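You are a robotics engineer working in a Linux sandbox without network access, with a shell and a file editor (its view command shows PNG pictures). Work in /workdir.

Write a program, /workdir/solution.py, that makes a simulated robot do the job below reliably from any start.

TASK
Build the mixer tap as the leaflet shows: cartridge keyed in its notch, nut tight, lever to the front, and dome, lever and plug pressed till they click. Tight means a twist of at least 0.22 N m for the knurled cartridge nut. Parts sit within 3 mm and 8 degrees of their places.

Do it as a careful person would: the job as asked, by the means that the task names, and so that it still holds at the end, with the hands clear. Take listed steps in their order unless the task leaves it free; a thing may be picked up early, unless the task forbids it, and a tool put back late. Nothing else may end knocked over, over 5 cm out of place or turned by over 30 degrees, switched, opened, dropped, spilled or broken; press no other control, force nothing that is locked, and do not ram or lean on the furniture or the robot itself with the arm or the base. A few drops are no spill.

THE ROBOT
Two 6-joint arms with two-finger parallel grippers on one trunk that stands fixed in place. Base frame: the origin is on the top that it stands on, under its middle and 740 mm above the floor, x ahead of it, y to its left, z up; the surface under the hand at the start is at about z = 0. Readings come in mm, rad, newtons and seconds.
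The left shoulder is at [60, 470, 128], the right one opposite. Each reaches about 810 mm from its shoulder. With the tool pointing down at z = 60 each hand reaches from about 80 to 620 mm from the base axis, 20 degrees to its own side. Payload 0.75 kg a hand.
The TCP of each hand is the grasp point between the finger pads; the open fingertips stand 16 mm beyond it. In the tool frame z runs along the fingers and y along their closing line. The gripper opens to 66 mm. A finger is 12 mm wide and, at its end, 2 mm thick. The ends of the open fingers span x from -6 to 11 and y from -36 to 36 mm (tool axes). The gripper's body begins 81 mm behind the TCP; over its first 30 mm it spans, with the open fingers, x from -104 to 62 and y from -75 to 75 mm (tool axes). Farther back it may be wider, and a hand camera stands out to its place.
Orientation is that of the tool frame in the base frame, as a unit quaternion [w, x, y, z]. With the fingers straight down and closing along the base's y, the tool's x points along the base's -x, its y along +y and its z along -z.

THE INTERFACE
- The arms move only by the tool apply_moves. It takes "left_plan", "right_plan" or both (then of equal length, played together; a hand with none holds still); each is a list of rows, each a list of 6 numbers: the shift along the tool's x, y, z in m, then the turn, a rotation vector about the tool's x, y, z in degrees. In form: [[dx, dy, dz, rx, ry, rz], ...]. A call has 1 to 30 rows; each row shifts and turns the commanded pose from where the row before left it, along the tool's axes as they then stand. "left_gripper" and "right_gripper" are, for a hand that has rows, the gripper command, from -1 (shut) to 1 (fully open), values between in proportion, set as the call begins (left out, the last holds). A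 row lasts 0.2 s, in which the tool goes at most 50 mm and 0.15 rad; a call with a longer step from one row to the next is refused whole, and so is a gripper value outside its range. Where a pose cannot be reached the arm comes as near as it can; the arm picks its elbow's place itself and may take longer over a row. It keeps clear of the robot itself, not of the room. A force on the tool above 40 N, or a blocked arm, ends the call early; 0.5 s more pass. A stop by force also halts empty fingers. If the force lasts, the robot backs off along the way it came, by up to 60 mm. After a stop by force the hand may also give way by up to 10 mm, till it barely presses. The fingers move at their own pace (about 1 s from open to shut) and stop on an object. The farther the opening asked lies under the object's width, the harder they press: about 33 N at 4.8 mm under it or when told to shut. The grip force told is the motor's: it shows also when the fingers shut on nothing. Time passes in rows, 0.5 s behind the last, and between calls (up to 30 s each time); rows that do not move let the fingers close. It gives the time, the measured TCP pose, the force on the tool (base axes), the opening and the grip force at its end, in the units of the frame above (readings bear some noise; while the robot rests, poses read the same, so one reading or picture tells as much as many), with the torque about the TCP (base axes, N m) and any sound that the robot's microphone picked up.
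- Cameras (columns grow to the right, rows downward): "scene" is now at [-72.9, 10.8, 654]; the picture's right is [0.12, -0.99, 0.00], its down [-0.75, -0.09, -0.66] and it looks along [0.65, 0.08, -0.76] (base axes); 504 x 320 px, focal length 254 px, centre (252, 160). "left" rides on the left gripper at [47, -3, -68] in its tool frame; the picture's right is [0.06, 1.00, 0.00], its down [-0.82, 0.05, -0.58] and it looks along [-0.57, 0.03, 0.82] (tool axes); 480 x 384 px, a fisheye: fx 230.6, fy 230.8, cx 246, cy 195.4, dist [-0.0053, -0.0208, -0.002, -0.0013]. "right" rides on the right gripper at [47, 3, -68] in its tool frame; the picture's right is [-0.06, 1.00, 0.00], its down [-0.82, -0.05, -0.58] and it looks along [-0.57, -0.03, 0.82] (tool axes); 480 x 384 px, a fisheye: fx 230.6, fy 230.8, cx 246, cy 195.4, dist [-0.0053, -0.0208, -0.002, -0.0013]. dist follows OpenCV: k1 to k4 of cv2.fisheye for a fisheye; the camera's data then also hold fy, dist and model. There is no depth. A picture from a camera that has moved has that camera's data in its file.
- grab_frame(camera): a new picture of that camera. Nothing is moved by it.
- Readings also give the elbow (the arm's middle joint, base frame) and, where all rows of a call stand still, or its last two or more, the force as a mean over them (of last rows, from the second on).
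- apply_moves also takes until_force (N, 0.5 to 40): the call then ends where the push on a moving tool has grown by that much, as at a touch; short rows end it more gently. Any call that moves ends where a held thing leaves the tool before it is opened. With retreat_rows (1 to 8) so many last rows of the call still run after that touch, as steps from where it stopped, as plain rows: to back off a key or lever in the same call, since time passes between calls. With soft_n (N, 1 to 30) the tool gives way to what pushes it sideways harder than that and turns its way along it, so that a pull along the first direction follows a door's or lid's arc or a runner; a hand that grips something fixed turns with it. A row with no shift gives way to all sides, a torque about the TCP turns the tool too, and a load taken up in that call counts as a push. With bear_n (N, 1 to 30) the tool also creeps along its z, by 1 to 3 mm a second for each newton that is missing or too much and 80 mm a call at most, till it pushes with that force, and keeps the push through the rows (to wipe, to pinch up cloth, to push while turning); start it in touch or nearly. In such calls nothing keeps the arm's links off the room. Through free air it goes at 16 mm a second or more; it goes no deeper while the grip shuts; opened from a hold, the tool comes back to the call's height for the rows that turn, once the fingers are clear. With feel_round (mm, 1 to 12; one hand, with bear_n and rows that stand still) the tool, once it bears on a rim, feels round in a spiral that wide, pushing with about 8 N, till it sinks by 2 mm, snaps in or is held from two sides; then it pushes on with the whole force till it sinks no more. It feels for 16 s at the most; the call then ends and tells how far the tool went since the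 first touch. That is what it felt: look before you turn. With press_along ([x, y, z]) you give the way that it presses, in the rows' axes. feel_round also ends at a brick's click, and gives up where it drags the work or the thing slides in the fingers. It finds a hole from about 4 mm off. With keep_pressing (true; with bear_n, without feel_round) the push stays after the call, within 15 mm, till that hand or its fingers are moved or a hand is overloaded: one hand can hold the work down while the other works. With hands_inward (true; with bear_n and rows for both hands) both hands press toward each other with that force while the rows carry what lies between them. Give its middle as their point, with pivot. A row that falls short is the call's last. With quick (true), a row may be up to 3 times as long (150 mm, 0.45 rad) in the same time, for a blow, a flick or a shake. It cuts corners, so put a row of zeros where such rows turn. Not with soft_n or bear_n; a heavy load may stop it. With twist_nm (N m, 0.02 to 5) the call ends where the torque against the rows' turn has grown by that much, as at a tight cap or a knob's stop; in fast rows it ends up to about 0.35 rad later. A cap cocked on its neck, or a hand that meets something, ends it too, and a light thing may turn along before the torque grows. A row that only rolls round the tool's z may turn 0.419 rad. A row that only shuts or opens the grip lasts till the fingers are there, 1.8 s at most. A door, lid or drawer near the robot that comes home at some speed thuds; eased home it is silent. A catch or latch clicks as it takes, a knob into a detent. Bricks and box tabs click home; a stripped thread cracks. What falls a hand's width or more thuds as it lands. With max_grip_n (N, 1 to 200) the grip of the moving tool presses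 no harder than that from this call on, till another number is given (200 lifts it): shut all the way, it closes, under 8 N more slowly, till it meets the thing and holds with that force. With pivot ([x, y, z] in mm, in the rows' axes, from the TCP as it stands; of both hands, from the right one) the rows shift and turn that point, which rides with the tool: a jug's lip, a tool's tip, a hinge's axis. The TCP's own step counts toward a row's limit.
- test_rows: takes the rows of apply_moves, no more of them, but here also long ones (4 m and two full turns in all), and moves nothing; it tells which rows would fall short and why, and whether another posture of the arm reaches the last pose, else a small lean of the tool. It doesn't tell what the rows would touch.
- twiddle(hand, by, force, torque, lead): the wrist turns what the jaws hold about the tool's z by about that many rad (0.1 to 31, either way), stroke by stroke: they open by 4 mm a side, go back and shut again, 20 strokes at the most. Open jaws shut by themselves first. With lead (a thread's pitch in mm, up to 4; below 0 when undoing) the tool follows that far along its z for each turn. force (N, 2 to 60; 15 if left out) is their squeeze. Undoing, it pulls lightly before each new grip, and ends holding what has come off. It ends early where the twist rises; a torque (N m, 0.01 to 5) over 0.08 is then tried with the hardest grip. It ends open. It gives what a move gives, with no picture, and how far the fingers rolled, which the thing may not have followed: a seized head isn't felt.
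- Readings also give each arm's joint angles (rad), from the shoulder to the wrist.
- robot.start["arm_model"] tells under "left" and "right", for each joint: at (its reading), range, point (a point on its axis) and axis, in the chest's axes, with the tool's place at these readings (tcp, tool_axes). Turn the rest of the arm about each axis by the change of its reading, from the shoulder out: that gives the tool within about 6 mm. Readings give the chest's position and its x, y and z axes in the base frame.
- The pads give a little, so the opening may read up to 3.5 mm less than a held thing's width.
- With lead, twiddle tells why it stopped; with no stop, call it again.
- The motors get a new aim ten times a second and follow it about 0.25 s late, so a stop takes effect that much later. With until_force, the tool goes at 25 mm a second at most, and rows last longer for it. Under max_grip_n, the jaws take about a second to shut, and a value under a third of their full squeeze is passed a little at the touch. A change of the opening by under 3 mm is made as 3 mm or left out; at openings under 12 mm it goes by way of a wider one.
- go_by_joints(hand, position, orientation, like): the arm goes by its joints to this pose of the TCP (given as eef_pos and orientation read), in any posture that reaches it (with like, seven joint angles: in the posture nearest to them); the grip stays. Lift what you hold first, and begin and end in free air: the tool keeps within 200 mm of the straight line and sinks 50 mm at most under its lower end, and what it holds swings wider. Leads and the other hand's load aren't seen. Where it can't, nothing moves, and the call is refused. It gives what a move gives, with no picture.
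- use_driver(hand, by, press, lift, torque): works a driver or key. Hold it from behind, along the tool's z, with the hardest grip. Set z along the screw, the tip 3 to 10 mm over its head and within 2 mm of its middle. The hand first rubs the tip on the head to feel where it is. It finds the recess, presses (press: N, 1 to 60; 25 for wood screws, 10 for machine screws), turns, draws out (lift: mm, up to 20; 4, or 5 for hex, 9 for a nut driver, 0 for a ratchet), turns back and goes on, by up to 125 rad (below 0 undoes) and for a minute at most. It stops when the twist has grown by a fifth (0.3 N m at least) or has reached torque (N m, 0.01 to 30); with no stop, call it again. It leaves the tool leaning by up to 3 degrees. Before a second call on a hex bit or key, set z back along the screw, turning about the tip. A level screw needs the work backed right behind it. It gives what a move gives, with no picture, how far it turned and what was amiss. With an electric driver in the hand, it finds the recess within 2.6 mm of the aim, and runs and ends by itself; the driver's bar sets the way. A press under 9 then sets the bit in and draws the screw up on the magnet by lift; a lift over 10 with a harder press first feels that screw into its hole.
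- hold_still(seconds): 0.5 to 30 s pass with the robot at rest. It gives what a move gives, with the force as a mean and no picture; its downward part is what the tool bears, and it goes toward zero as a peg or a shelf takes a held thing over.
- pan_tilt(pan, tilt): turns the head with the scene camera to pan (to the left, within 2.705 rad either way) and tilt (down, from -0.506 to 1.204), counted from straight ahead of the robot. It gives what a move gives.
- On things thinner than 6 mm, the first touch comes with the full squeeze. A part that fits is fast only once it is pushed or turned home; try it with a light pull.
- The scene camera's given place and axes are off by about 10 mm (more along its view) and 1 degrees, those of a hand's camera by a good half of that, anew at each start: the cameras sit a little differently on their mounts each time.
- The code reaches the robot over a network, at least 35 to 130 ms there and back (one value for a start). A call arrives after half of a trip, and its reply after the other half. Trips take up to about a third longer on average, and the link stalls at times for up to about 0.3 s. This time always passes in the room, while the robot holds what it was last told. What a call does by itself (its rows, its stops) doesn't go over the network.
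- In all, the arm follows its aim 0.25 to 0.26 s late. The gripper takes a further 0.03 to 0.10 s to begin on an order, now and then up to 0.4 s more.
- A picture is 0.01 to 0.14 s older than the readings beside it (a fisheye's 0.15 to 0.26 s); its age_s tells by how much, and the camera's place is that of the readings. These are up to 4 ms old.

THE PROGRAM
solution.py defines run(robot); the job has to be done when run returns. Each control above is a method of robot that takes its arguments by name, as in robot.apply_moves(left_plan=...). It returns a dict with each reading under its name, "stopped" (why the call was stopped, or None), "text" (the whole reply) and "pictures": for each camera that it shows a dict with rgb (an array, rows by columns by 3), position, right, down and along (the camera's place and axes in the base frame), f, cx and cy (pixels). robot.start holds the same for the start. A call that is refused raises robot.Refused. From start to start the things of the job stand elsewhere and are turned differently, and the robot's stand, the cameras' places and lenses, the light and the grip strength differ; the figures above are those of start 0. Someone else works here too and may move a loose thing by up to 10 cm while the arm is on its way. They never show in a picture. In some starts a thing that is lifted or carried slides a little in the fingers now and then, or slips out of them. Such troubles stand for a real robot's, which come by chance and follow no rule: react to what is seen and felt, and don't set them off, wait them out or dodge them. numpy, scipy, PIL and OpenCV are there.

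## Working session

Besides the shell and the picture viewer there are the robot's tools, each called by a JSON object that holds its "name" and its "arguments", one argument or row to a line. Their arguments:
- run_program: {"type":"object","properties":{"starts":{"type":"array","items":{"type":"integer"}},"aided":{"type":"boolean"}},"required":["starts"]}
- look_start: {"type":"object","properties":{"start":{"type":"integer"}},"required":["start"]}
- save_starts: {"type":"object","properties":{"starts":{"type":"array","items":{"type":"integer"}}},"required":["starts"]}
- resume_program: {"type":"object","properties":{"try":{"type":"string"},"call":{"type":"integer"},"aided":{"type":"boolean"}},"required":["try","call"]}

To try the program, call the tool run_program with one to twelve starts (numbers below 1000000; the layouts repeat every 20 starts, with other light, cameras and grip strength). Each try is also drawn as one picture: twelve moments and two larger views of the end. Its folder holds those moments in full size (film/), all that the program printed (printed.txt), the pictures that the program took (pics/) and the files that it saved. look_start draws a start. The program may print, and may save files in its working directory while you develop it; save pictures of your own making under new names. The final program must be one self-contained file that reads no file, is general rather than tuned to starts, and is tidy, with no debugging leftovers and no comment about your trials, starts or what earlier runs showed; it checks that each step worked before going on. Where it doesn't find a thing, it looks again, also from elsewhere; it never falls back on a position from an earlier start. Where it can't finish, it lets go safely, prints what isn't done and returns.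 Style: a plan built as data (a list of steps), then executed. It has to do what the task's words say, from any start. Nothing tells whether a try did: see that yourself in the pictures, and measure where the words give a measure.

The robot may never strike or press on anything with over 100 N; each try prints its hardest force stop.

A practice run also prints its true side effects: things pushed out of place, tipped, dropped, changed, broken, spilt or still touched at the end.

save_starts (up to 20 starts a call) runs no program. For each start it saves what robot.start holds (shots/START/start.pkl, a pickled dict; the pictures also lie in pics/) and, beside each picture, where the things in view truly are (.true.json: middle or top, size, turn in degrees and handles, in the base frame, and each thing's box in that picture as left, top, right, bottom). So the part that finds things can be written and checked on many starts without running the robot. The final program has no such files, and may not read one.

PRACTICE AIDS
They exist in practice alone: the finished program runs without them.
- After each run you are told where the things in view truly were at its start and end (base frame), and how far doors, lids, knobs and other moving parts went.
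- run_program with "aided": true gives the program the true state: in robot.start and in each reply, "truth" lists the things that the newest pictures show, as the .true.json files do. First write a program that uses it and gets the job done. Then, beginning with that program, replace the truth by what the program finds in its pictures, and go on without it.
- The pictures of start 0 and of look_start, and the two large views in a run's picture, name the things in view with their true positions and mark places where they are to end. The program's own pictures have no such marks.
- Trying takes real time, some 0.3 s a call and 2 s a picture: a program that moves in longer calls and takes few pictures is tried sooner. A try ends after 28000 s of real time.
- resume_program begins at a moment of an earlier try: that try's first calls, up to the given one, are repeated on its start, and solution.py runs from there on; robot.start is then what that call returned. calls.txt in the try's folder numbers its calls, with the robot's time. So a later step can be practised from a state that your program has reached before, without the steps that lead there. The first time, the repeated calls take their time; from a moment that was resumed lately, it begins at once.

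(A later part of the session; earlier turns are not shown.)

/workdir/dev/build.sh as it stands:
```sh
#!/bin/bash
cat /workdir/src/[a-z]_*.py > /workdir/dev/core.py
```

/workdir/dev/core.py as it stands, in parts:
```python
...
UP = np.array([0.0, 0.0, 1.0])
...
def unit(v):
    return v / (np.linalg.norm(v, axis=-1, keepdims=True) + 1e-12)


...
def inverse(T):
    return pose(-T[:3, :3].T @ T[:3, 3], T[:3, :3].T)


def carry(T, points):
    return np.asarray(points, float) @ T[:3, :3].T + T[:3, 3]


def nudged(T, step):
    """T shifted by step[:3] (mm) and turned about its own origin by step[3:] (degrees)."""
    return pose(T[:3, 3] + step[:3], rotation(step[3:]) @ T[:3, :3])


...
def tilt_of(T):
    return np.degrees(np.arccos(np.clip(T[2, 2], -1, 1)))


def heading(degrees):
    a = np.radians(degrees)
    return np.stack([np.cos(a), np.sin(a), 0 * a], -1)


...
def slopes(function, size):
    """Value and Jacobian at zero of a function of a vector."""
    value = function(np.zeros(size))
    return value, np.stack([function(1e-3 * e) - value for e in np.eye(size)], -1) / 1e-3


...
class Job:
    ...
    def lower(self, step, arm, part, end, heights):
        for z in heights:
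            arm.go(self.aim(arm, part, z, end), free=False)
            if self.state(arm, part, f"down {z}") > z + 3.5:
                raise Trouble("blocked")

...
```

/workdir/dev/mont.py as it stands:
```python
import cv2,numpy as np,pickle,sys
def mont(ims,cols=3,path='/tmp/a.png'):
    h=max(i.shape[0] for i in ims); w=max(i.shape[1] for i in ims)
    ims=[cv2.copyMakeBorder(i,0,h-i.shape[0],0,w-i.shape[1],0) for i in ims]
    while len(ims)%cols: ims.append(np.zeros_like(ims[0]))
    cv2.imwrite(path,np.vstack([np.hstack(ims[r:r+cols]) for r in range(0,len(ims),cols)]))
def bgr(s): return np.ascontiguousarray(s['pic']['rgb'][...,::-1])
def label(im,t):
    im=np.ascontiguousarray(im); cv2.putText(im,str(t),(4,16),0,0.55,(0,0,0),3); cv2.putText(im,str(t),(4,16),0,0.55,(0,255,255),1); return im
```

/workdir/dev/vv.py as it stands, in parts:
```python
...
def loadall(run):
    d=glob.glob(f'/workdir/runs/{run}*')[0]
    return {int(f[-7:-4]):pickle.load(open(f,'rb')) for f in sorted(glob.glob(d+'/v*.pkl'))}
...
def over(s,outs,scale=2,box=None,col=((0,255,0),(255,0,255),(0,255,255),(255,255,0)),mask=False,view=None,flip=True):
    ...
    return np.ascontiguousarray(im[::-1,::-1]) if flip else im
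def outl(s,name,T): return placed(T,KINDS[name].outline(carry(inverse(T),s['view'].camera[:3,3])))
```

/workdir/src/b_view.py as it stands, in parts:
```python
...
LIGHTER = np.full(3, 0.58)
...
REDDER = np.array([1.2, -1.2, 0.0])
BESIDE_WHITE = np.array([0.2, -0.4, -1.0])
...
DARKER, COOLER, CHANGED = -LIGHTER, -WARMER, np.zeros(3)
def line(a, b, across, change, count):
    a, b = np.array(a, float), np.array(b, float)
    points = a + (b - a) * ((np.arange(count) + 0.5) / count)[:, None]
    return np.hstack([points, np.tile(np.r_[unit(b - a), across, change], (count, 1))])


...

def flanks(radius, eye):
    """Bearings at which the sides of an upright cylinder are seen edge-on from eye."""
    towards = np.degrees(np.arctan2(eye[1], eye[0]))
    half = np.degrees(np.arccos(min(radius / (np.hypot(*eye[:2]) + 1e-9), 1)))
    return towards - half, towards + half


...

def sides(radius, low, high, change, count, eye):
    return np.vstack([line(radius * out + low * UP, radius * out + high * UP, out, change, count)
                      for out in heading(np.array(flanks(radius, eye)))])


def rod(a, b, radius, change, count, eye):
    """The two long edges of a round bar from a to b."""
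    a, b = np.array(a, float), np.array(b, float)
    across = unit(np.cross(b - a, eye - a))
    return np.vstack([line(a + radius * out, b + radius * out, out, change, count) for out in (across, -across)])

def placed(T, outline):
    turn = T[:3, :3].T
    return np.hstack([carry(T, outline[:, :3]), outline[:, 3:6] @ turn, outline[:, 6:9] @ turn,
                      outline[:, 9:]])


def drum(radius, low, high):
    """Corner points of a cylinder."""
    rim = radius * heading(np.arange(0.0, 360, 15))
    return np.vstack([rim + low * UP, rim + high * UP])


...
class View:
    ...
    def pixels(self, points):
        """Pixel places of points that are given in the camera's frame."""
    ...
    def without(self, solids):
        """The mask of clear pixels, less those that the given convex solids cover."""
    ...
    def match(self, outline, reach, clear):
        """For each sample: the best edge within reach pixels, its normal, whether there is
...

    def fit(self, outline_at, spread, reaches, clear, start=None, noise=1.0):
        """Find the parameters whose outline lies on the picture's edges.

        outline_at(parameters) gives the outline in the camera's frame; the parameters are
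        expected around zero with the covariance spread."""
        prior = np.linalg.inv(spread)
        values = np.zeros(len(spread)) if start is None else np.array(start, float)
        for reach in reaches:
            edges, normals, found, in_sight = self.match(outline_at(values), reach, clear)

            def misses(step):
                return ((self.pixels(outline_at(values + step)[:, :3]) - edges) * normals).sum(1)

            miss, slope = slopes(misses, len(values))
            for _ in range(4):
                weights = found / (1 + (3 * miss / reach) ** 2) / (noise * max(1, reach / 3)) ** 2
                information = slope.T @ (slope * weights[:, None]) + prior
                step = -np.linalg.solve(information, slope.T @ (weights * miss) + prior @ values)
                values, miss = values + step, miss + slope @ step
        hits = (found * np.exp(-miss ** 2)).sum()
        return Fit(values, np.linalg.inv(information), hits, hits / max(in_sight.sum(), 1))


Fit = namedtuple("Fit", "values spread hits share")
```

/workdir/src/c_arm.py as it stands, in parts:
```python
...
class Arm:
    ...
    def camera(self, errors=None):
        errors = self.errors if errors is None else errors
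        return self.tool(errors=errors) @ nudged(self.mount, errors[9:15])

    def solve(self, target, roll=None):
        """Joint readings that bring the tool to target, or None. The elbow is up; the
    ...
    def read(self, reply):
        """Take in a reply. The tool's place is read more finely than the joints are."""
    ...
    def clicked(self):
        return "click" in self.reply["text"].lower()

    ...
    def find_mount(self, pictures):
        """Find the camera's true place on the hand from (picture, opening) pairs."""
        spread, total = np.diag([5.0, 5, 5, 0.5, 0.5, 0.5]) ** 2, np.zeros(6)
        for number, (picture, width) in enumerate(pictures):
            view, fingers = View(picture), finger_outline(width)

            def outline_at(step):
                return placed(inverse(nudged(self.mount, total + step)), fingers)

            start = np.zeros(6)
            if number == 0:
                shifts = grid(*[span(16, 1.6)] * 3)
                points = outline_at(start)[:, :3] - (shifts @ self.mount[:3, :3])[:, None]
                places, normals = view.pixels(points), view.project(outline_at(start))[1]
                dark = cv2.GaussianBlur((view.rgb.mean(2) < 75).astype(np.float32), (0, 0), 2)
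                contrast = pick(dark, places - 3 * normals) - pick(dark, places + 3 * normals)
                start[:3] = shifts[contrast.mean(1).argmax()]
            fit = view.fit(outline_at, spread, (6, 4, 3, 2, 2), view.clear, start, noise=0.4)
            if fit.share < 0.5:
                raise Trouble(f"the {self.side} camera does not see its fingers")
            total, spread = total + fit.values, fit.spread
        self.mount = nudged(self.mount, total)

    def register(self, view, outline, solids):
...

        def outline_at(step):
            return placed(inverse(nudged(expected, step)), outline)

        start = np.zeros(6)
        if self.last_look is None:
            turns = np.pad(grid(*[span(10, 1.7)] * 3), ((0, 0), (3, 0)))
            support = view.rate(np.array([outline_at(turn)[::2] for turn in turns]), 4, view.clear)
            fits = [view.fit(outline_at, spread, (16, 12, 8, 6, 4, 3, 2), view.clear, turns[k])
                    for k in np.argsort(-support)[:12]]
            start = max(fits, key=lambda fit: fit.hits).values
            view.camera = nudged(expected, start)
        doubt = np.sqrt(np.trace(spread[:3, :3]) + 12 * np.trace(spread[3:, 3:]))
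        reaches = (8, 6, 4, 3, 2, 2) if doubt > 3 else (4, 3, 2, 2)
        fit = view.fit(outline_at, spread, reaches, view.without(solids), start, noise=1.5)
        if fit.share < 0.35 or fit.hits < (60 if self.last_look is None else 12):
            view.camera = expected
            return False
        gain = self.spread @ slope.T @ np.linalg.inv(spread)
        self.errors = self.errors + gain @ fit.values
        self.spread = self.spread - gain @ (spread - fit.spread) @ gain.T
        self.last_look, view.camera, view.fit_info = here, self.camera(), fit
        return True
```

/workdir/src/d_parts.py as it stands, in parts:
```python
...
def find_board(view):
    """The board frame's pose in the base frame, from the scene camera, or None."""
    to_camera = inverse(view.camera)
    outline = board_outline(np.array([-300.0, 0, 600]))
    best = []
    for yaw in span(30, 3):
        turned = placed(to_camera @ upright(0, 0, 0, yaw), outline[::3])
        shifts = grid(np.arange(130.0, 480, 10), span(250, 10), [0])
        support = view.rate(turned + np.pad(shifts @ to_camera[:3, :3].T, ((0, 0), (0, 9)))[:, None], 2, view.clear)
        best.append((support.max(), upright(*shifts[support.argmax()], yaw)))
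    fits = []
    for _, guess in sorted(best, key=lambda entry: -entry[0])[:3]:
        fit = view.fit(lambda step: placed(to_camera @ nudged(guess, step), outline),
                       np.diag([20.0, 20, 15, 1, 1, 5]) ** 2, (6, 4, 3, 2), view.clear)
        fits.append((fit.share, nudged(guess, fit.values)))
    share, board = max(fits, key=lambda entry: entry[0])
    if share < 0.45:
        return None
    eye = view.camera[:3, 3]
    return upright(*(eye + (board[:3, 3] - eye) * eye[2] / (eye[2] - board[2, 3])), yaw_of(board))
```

View /tmp/a.png

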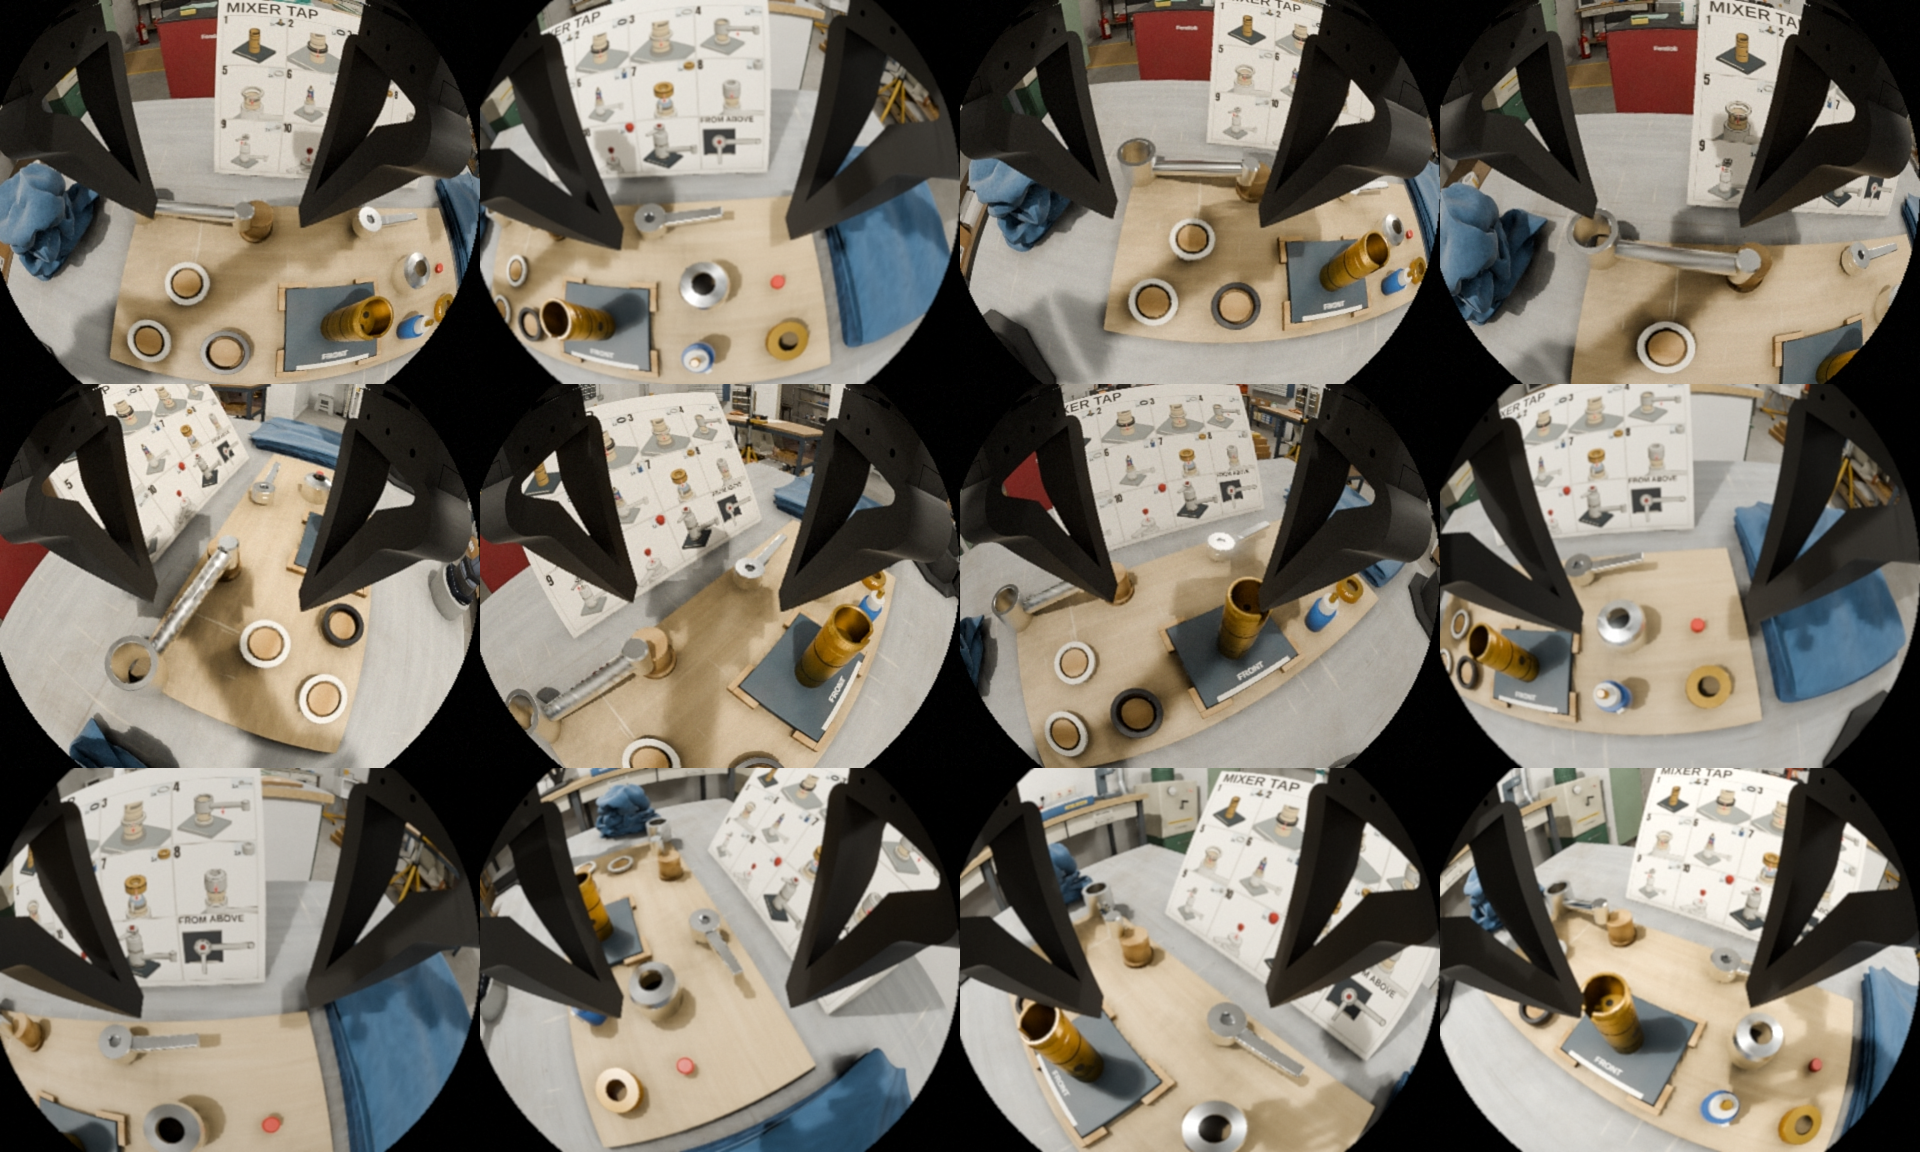

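```bash
cd /workdir && cp -r src old/src2 && python - <<'EOF'
import re
p='src/b_view.py';s=open(p).read()
# drop the old arc helpers, make the fit a function of several views
a=s.index('def flanks');b=s.index('def placed')
s=s[:a]+'''def sides(radius, low, high, change, count, eye):
    """The two edges of an upright cylinder as seen from eye."""
    towards = np.degrees(np.arctan2(eye[1], eye[0]))
    half = np.degrees(np.arccos(min(radius / (np.hypot(*eye[:2]) + 1e-9), 1)))
    return np.vstack([line(radius * out + low * UP, radius * out + high * UP, out, change, count)
                      for out in heading(np.array([towards - half, towards + half]))])


'''+s[b:]
a=s.index('    def fit(self')
s=s[:a].rstrip()+'''


Fit = namedtuple("Fit", "values spread hits share")


def fit_edges(sights, spread, reaches, start=None, noise=1.0):
    """Find the parameters that lay outlines on the edges in pictures.

    A sight is a view, its mask of clear pixels, and a function from the parameters to an
    outline in its camera's frame. The parameters lie around zero with covariance spread."""
    prior = np.linalg.inv(spread)
    values = np.zeros(len(spread)) if start is None else np.array(start, float)
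    for reach in reaches:
        matches = [view.match(outline_at(values), reach, clear) for view, clear, outline_at in sights]
        edges, normals, found, in_sight = map(np.concatenate, zip(*matches))

        def misses(step):
            places = [view.pixels(outline_at(values + step)[:, :3]) for view, _, outline_at in sights]
            return ((np.vstack(places) - edges) * normals).sum(1)

        miss, slope = slopes(misses, len(values))
        for _ in range(4):
            weights = found / (1 + (3 * miss / reach) ** 2) / (noise * max(1, reach / 3)) ** 2
            information = slope.T @ (slope * weights[:, None]) + prior
            step = -np.linalg.solve(information, slope.T @ (weights * miss) + prior @ values)
            values, miss = values + step, miss + slope @ step
    hits = (found * np.exp(-miss ** 2)).sum()
    return Fit(values, np.linalg.inv(information), hits, hits / max(in_sight.sum(), 1))
'''
open(p,'w').write(s)
p='src/c_arm.py';s=open(p).read()
s=s.replace("view.fit(outline_at, spread, (6, 4, 3, 2, 2), view.clear, start, noise=0.4)","fit_edges([(view, view.clear, outline_at)], spread, (6, 4, 3, 2, 2), start, noise=0.4)")
s=s.replace("view.fit(outline_at, spread, (16, 12, 8, 6, 4, 3, 2), view.clear, turns[k])","fit_edges([(view, view.clear, outline_at)], spread, (16, 12, 8, 6, 4, 3, 2), turns[k])")
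s=s.replace("view.fit(outline_at, spread, reaches, view.without(solids), start, noise=1.5)","fit_edges([(view, view.without(solids), outline_at)], spread, reaches, start, noise=1.5)")
s=s.replace('''return "click" in self.reply["text"].lower()''','''return "heard: snap" in self.reply["text"]''')
open(p,'w').write(s)
p='src/d_parts.py';s=open(p).read()
s=s.replace('''view.fit(lambda step: placed(to_camera @ nudged(guess, step), outline),
                       np.diag([20.0, 20, 15, 1, 1, 5]) ** 2, (6, 4, 3, 2), view.clear)''','''fit_edges([(view, view.clear, lambda step: placed(to_camera @ nudged(guess, step), outline))],
                        np.diag([20.0, 20, 15, 1, 1, 5]) ** 2, (6, 4, 3, 2))''')
open(p,'w').write(s)
EOF
cat > src/e_kinds.py <<'EOF'


# A part's frame has its origin under the middle of its hub, z up, and x towards its key,
# tube or handle. A bar runs between two (x, z) points; width and height are halves.
Bar = namedtuple("Bar", "start end width height square")


class Shape:
    """A part's form: a profile of (radius, height) corners, listed anticlockwise and turned
    about z, and bars in the plane y = 0. change tells how colour changes at its contour;
    tint gives the bounds of its brightness, redness and greenness as against the board."""

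    def __init__(self, profile, change, tint, bars=()):
        self.profile, self.change, self.tint, self.bars = np.array(profile, float), change, np.array(tint), bars
        self.radius, self.height = self.profile.max(0)
        self.filled = np.zeros((400, 200), np.uint8)
        cv2.fillPoly(self.filled, [np.round(4 * self.profile + [0, 20]).astype(np.int32)], 1)
        self.filled = cv2.erode(self.filled, np.ones((3, 3)))
        following = np.roll(self.profile, -1, 0)
        normals = unit((following - self.profile) @ [[0, -1], [1, 0]])
        self.rims, self.faces, self.walls = [], [], []
        for corner, end, before, after in zip(self.profile, following, np.roll(normals, 1, 0), normals):
            around = heading(np.arange(0.0, 360, 10 if corner[0] > 15 else 15))
            if corner[0] > 0 and before @ after < 0.97:
                self.rims += [[r * out + z * UP for r, z in (corner, before, after)] for out in around]
            if np.linalg.norm(end - corner) > 3 and corner[0] + end[0] > 0:
                self.faces += [[r * out + z * UP for r, z in ((corner + end) / 2, after)] for out in around[::2]]
            if after[0] > 0.99 and end[1] - corner[1] > 4:
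                self.walls.append(((corner[0] + end[0]) / 2, corner[1] + 1, end[1] - 1))
        self.rims, self.faces = np.array(self.rims), np.array(self.faces)
        self.hulls = [drum(self.radius, 0, self.height)]
        for bar in bars:
            a, b, axes = self.bar_frame(bar)
            section = heading(np.arange(0.0, 360, 45))[:, :2] @ axes * 1.1
            ends = np.linspace(a, b, int(abs(b[0] - a[0]) / 16) + 2)
            self.hulls += [np.vstack([first + section, second + section]) for first, second in zip(ends, ends[1:])]

    @staticmethod
    def bar_frame(bar):
        a, b = (np.array([x, 0.0, z]) for x, z in (bar.start, bar.end))
        return a, b, np.array([[0, bar.width, 0], bar.height * unit(np.cross(b - a, [0, 1, 0]))])

    def in_sight(self, points, eye):
        """Which points the part does not hide from eye."""
        rays = points[:, None] + unit(eye - points)[:, None] * np.r_[1.5:30:1.5, 30:170:4][:, None]
        rows = np.clip(4 * rays[..., 2] + 20.5, 0, 399).astype(int)
        inside = self.filled[rows, np.minimum(4 * np.hypot(rays[..., 0], rays[..., 1]) + 0.5, 199).astype(int)] > 0
        for bar in self.bars:
            a, b, axes = self.bar_frame(bar)
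            local = (rays - a) @ np.linalg.inv(np.vstack([b - a, axes]))
            inside |= (np.abs(local[..., 0] - 0.5) < 0.5) & ((local[..., 1:] ** 2).sum(-1) < 0.85)
        return ~inside.any(1)

    def outline(self, eye, bars=True):
        points, before, after = self.rims.transpose(1, 0, 2)
        facing = np.array([(normal * unit(eye - points)).sum(1) > 0.05 for normal in (before, after)])
        outer = (facing[0] != facing[1]) & (((before + after) * points)[:, :2].sum(1) > 0)
        edges = [np.hstack([points, unit(np.cross(UP, points)), unit(before + after),
                            np.outer(outer, self.change)])[facing.any(0)]]
        edges += [sides(radius, low, high, self.change, int(high - low) // 5 + 1, eye) for radius, low, high in self.walls]
        for bar in self.bars if bars else ():
            a, b, axes = self.bar_frame(bar)
            across = unit(np.cross(b - a, eye - a))
            reach = (np.sign if bar.square else unit)(axes @ across) @ axes
            edges += [line(a + way * reach, b + way * reach, way * across, CHANGED, int(np.linalg.norm(b - a) / 6) + 3)
                      for way in (1, -1)]
        edges = np.vstack(edges)
        return edges[self.in_sight(edges[:, :3], eye)]

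    def surface(self, eye):
        """Points on the faces that eye sees well, with the faces' normals."""
        points, normals = self.faces.transpose(1, 0, 2)
        return self.faces[((normals * unit(eye - points)).sum(1) > 0.3) & self.in_sight(points, eye)]


CHROME = [(-0.9, 2), (-0.6, -0.1), (-0.1, 0.1)]
SHAPES = {
    "black ring": Shape([(22.25, 0), (28.5, 0), (28.5, 12), (22.25, 12)], LIGHTER,
                        [(-4, -0.25), (-0.7, 0.05), (-0.15, 0.15)]),
    "white ring": Shape([(21.9, 0), (28.4, 0), (28.4, 6), (21.9, 6)], BESIDE_WHITE,
                        [(-0.15, 2), (-0.5, -0.08), (-0.1, 0.1)]),
    "spout": Shape([(21.9, 0), (28.6, 0), (28.6, 50), (21.9, 50)], CHANGED, CHROME,
                   [Bar((30, 24.1), (146, 68.5), 10.2, 10.2, False), Bar((158.4, 53), (158.4, 85), 11.7, 11.7, False)]),
    "cartridge": Shape([(0, 0.3), (17, 0.3), (17, 40), (12, 40), (12, 55), (4.9, 55), (4.9, 69), (0, 69)], CHANGED,
                       [(-3, 1), (-4, -0.45), (-0.5, 0.7)], [Bar((18.7, 17), (18.7, 38.5), 3.3, 2.1, True)]),
    "nut": Shape([(21.5, 0), (24.45, 0), (24.7, 18.9), (12.5, 19.2), (12.5, 16), (21.5, 16)], COOLER,
                 [(-2, 1), (-0.1, 4), (0.06, 1.5)]),
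    "dome": Shape([(26, 0), (28.8, 0), (29.05, 36), (26, 42), (13.3, 46.1), (13.3, 40), (26, 38)], CHANGED, CHROME),
    "lever": Shape([(6, 0), (20.3, 0), (20.7, 24.8), (7.3, 26), (7.3, 17), (0, 17), (0, 14), (6, 14)], CHANGED, CHROME,
                   [Bar((22, 18.7), (94, 35.3), 7.6, 3, True)]),
    "plug": Shape([(0, 0), (5.8, 0), (6.2, 6.7), (8.85, 6.7), (8.85, 12.5), (7, 14.6), (0, 14.6)], -REDDER,
                  [(-2, 1), (0.1, 4), (-1.5, -0.12)]),
}


def eye_for(view, T):
    return carry(inverse(T), view.camera[:3, 3])


def refit(sights, shape, guess, spread, reaches=(4, 3, 2, 2)):
    """Fit a part's outline to (view, clear pixels) pairs. Gives its pose and the fit."""
    def sight(view, clear):
        outline, to_camera = shape.outline(eye_for(view, guess)), inverse(view.camera)
        return view, clear, lambda step: placed(to_camera @ nudged(guess, step), outline)

    fit = fit_edges([sight(*pair) for pair in sights], spread, reaches)
    return nudged(guess, fit.values), fit
EOF
bash dev/build.sh; cd dev; sed -i 's/KINDS\[name\].outline/SHAPES[name].outline/' vv.py
python - <<'EOF'
from vv import *
from harness import true_parts
for run in ('018','019','020','021','022','023','024','026','027'):
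    S=loadall(run)
    print(run,len(S),[ (k,s['tag']) for k,s in S.items()][:60] if run in('021',) else sorted(set(s['tag'] for s in S.values())))
EOF
```

```text
018 12 ['after', 'before release', 'down', 'hold nut', 'pushed', 'released', 'spot nut']
019 0 []
020 4 ['after', 'before release', 'pushed', 'released']
021 18 [(1, 'spot nut'), (2, 'spot nut'), (3, 'spot nut'), (4, 'hold nut'), (5, 'hold nut'), (6, 'hold nut'), (7, 'hold nut'), (8, 'before release'), (9, 'released'), (10, 'after'), (11, ''), (12, ''), (13, ''), (14, ''), (15, ''), (16, ''), (17, ''), (18, '')]
022 6 ['']
023 12 ['', 'after', 'before release', 'hold dome', 'released', 'spot dome']
024 12 ['', 'after', 'before release', 'hold lever', 'released', 'spot lever']
026 22 ['', 'after', 'before release', 'hold lever', 'hold plug', 'released', 'spot lever', 'spot plug']
027 8 ['swivel']
```

```bash
cd /workdir/dev; cat > acc.py <<'EOF'
from vv import *
from harness import true_parts
import collections
N={'black base ring':'black ring','white slide ring':'white ring','swivel spout':'spout','blue tap cartridge':'cartridge','knurled cartridge nut':'nut','chrome dome':'dome','tap lever':'lever','red lever plug':'plug'}
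def cases():
    out=[]
    for run in ('012','013','014','015','016','017','018','021','023','024','026'):
        try: S=loadall(run)
        except Exception as e: print(run,e);continue
        for k,s in S.items():
            w=s['tag'].split(' ',1)
            if w[0] in('spot','hold') and s.get('truth'):
                name=w[1];off={'spout':(71,0,42.5),'lever':(37,0,19),'cartridge':(2,0,34.5)}.get(name)
                ts=[t for t in s['truth'] if N.get(t['name'])==name]
                ps=[p for n,p in s['parts'] if n==name]
                best=min(((np.linalg.norm(np.array(t['centre'])-[275,10,0]-carry(p,off or (0,0,t['size'][2]/2))),i,j) for i,t in enumerate(ts) for j,p in enumerate(ps) if np.linalg.norm(p[:3,3]-s['tool'][:3,3])<90),default=None)
                if best is None: continue
                t,p=ts[best[1]],ps[best[2]]
                out.append((run,k,w[0],name,s,p,np.array(t['centre'])-[275,10,0],off or (0,0,t['size'][2]/2),t))
    return out
if __name__=='__main__':
    C=cases();print(len(C))
    R=collections.defaultdict(list)
    for run,k,what,name,s,p,c,off,t in C:
        v=s['view'];sh=SHAPES[name];row=[]
        for pol in (sh.change,CHANGED):
            keep=sh.change;sh.change=pol
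            axes=np.kron(np.eye(2),s['tool'][:3,:3])
            sp=axes@np.diag([2.0,1,2,1.5,4,2])**2@axes.T if what=='hold' else np.diag([3,3,.3,.3,.3,3])**2
            T,f=refit([(v,v.clear)],sh,p,sp,(8,6,4,3,2));T,f=refit([(v,v.clear)],sh,T,sp,(3,2,2))
            row+=[*(s['tool'][:3,:3].T@(carry(T,off)-c)),tilt_of(T)-t['tilt'],f.share];sh.change=keep
        R[name,what].append(row)
    for key,r in R.items():
        r=np.array(r);print(key,len(r),'mean',r.mean(0),'\n'+' '*30,'sd',r.std(0),'min share',r[:,4].min().round(2))
EOF
python acc.py
```

```text
107
('spout', 'spot') 4 mean [ 0.31  1.32  2.75 -0.39  0.28  0.31  1.32  2.75 -0.39  0.28] 
                               sd [0.7  0.4  0.76 0.2  0.04 0.7  0.4  0.76 0.2  0.04] min share 0.23
('spout', 'hold') 11 mean [ 0.16  1.56  0.88 -1.24  0.29  0.16  1.56  0.88 -1.24  0.29] 
                               sd [10.28  1.09 15.27  8.18  0.06 10.28  1.09 15.27  8.18  0.06] min share 0.14
('white ring', 'spot') 3 mean [-0.18  0.05 -0.11  0.2   0.65 -0.19  0.05 -0.11  0.2   0.65] 
                               sd [0.06 0.05 0.06 0.03 0.   0.06 0.05 0.06 0.03 0.01] min share 0.64
('white ring', 'hold') 6 mean [-0.27  0.09  0.05  0.39  0.64 -0.24  0.08 -0.04  0.4   0.63] 
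                               sd [0.42 0.23 0.43 0.25 0.02 0.43 0.22 0.51 0.33 0.02] min share 0.61
('cartridge', 'spot') 6 mean [0.72 0.31 0.03 0.12 0.59 0.72 0.31 0.03 0.12 0.59] 
                               sd [0.14 0.39 0.1  0.07 0.02 0.14 0.39 0.1  0.07 0.02] min share 0.55
('cartridge', 'hold') 26 mean [ 0.76  0.   -1.72  0.43  0.57  0.76  0.   -1.72  0.43  0.57] 
                               sd [3.41 0.9  6.95 0.93 0.11 3.41 0.9  6.95 0.93 0.11] min share 0.14
('nut', 'spot') 9 mean [ 0.37 -0.23 -0.1   0.27  0.67  0.39 -0.25 -0.11  0.23  0.68] 
                               sd [0.11 0.09 0.17 0.15 0.02 0.12 0.1  0.22 0.13 0.02] min share 0.63
('nut', 'hold') 12 mean [ 0.11  0.15 -0.13 -0.26  0.67  0.17  0.16 -0.24 -0.24  0.68] 
                               sd [0.25 0.54 0.41 0.81 0.02 0.24 0.56 0.4  0.75 0.02] min share 0.63
('dome', 'spot') 2 mean [0.17 0.04 0.03 0.24 0.71 0.17 0.04 0.03 0.24 0.71] 
                               sd [0.1  0.07 0.26 0.05 0.01 0.1  0.07 0.26 0.05 0.01] min share 0.7
('dome', 'hold') 5 mean [2.2  0.7  4.55 0.38 0.6  2.2  0.7  4.55 0.38 0.6 ] 
                               sd [3.8  0.42 9.19 1.21 0.23 3.8  0.42 9.19 1.21 0.23] min share 0.15
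('lever', 'spot') 6 mean [ 0.13 -0.06  0.34 -2.15  0.53  0.13 -0.06  0.34 -2.15  0.53] 
                               sd [0.33 0.2  1.8  2.6  0.03 0.33 0.2  1.8  2.6  0.03] min share 0.47
('lever', 'hold') 9 mean [ 0.2  -0.21  2.44  0.5   0.48  0.2  -0.21  2.44  0.5   0.48] 
                               sd [0.55 0.57 1.41 1.69 0.02 0.55 0.57 1.41 1.69 0.02] min share 0.44
('plug', 'spot') 3 mean [0.04 0.19 0.18 0.04 0.76 0.05 0.19 0.17 0.04 0.79] 
                               sd [0.19 0.08 0.29 0.02 0.03 0.18 0.08 0.28 0.02 0.02] min share 0.72
('plug', 'hold') 5 mean [ 0.2   0.49  0.56 -1.39  0.64  0.12  0.47  0.7  -1.54  0.65] 
                               sd [0.59 0.37 0.97 3.09 0.08 0.52 0.38 0.87 3.01 0.09] min share 0.5
```

```bash
cd /workdir/dev; python - <<'EOF'
from acc import *
C=[c for c in cases() if c[3]=='spout']
ims=[]
for run,k,what,name,s,p,c,off,t in C:
    v=s['view'];sh=SHAPES[name]
    sp=np.diag([3,3,2,2,2,3])**2
    T,f=refit([(v,v.clear)],sh,p,sp,(8,6,4,3,2));T,f=refit([(v,v.clear)],sh,T,sp,(3,2,2))
    print(run,k,what,carry(T,off)-c,f.share,f.hits,tilt_of(T),t['tilt'])
    ims.append(over(s,[outl(s,name,T)],2)[100:768,150:810])
mont([ims[i] for i in (0,2,4,6,9,12)],3)
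EOF
```

```text
012 2 spot [0.28 0.6  1.92] 0.6040439558177134 72.48527469812561 2.0927645876033525 3
012 3 spot [ 2.73  1.58 -7.14] 0.31722622629097397 35.21211111829811 4.9920076036991965 3
012 4 hold [ 1.79  1.71 -7.02] 0.3474065558545417 35.08806214130871 4.426361945764345 3
012 5 hold [ -0.4  -11.98  55.5 ] 0.173733933649879 16.330989763088624 3.297867052245906 29
013 2 spot [-0.05  0.44  2.39] 0.6206507402179663 76.34004104680986 1.5990237405429342 3
013 3 spot [ 2.94  0.81 -4.73] 0.26701294319996116 23.23012605839662 4.679146477172548 3
013 4 hold [ 2.25  1.05 -6.04] 0.3386442261035234 27.091538088281872 5.121095406602276 2
013 5 hold [ 0.71  2.02 -4.86] 0.3162059306786333 25.92888631564793 1.889874429854243 1
013 6 hold [ 0.18  1.68 -6.41] 0.2795703256525375 23.20433702916061 1.9064585808177674 1
013 7 hold [ 0.07  2.04 -7.46] 0.29130666772922814 24.178453421525937 2.4745830917781992 1
013 8 hold [ 0.44  2.9  -5.18] 0.26697973281336657 21.09139889225596 0.591241863408574 2
013 9 hold [ 0.22  3.31 -6.38] 0.28890273768175223 22.823316276858428 1.4660395972679618 2
013 10 hold [ 0.97  3.21 -6.33] 0.2970124322186054 24.35501944192564 2.5023275455674665 0
013 11 hold [ 0.73  3.1  -6.88] 0.33782632947523406 28.039585346444426 2.302629513814045 1
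013 12 hold [ 0.96  3.45 -6.29] 0.3320500843736642 27.228106918640464 2.807073563184464 0
```

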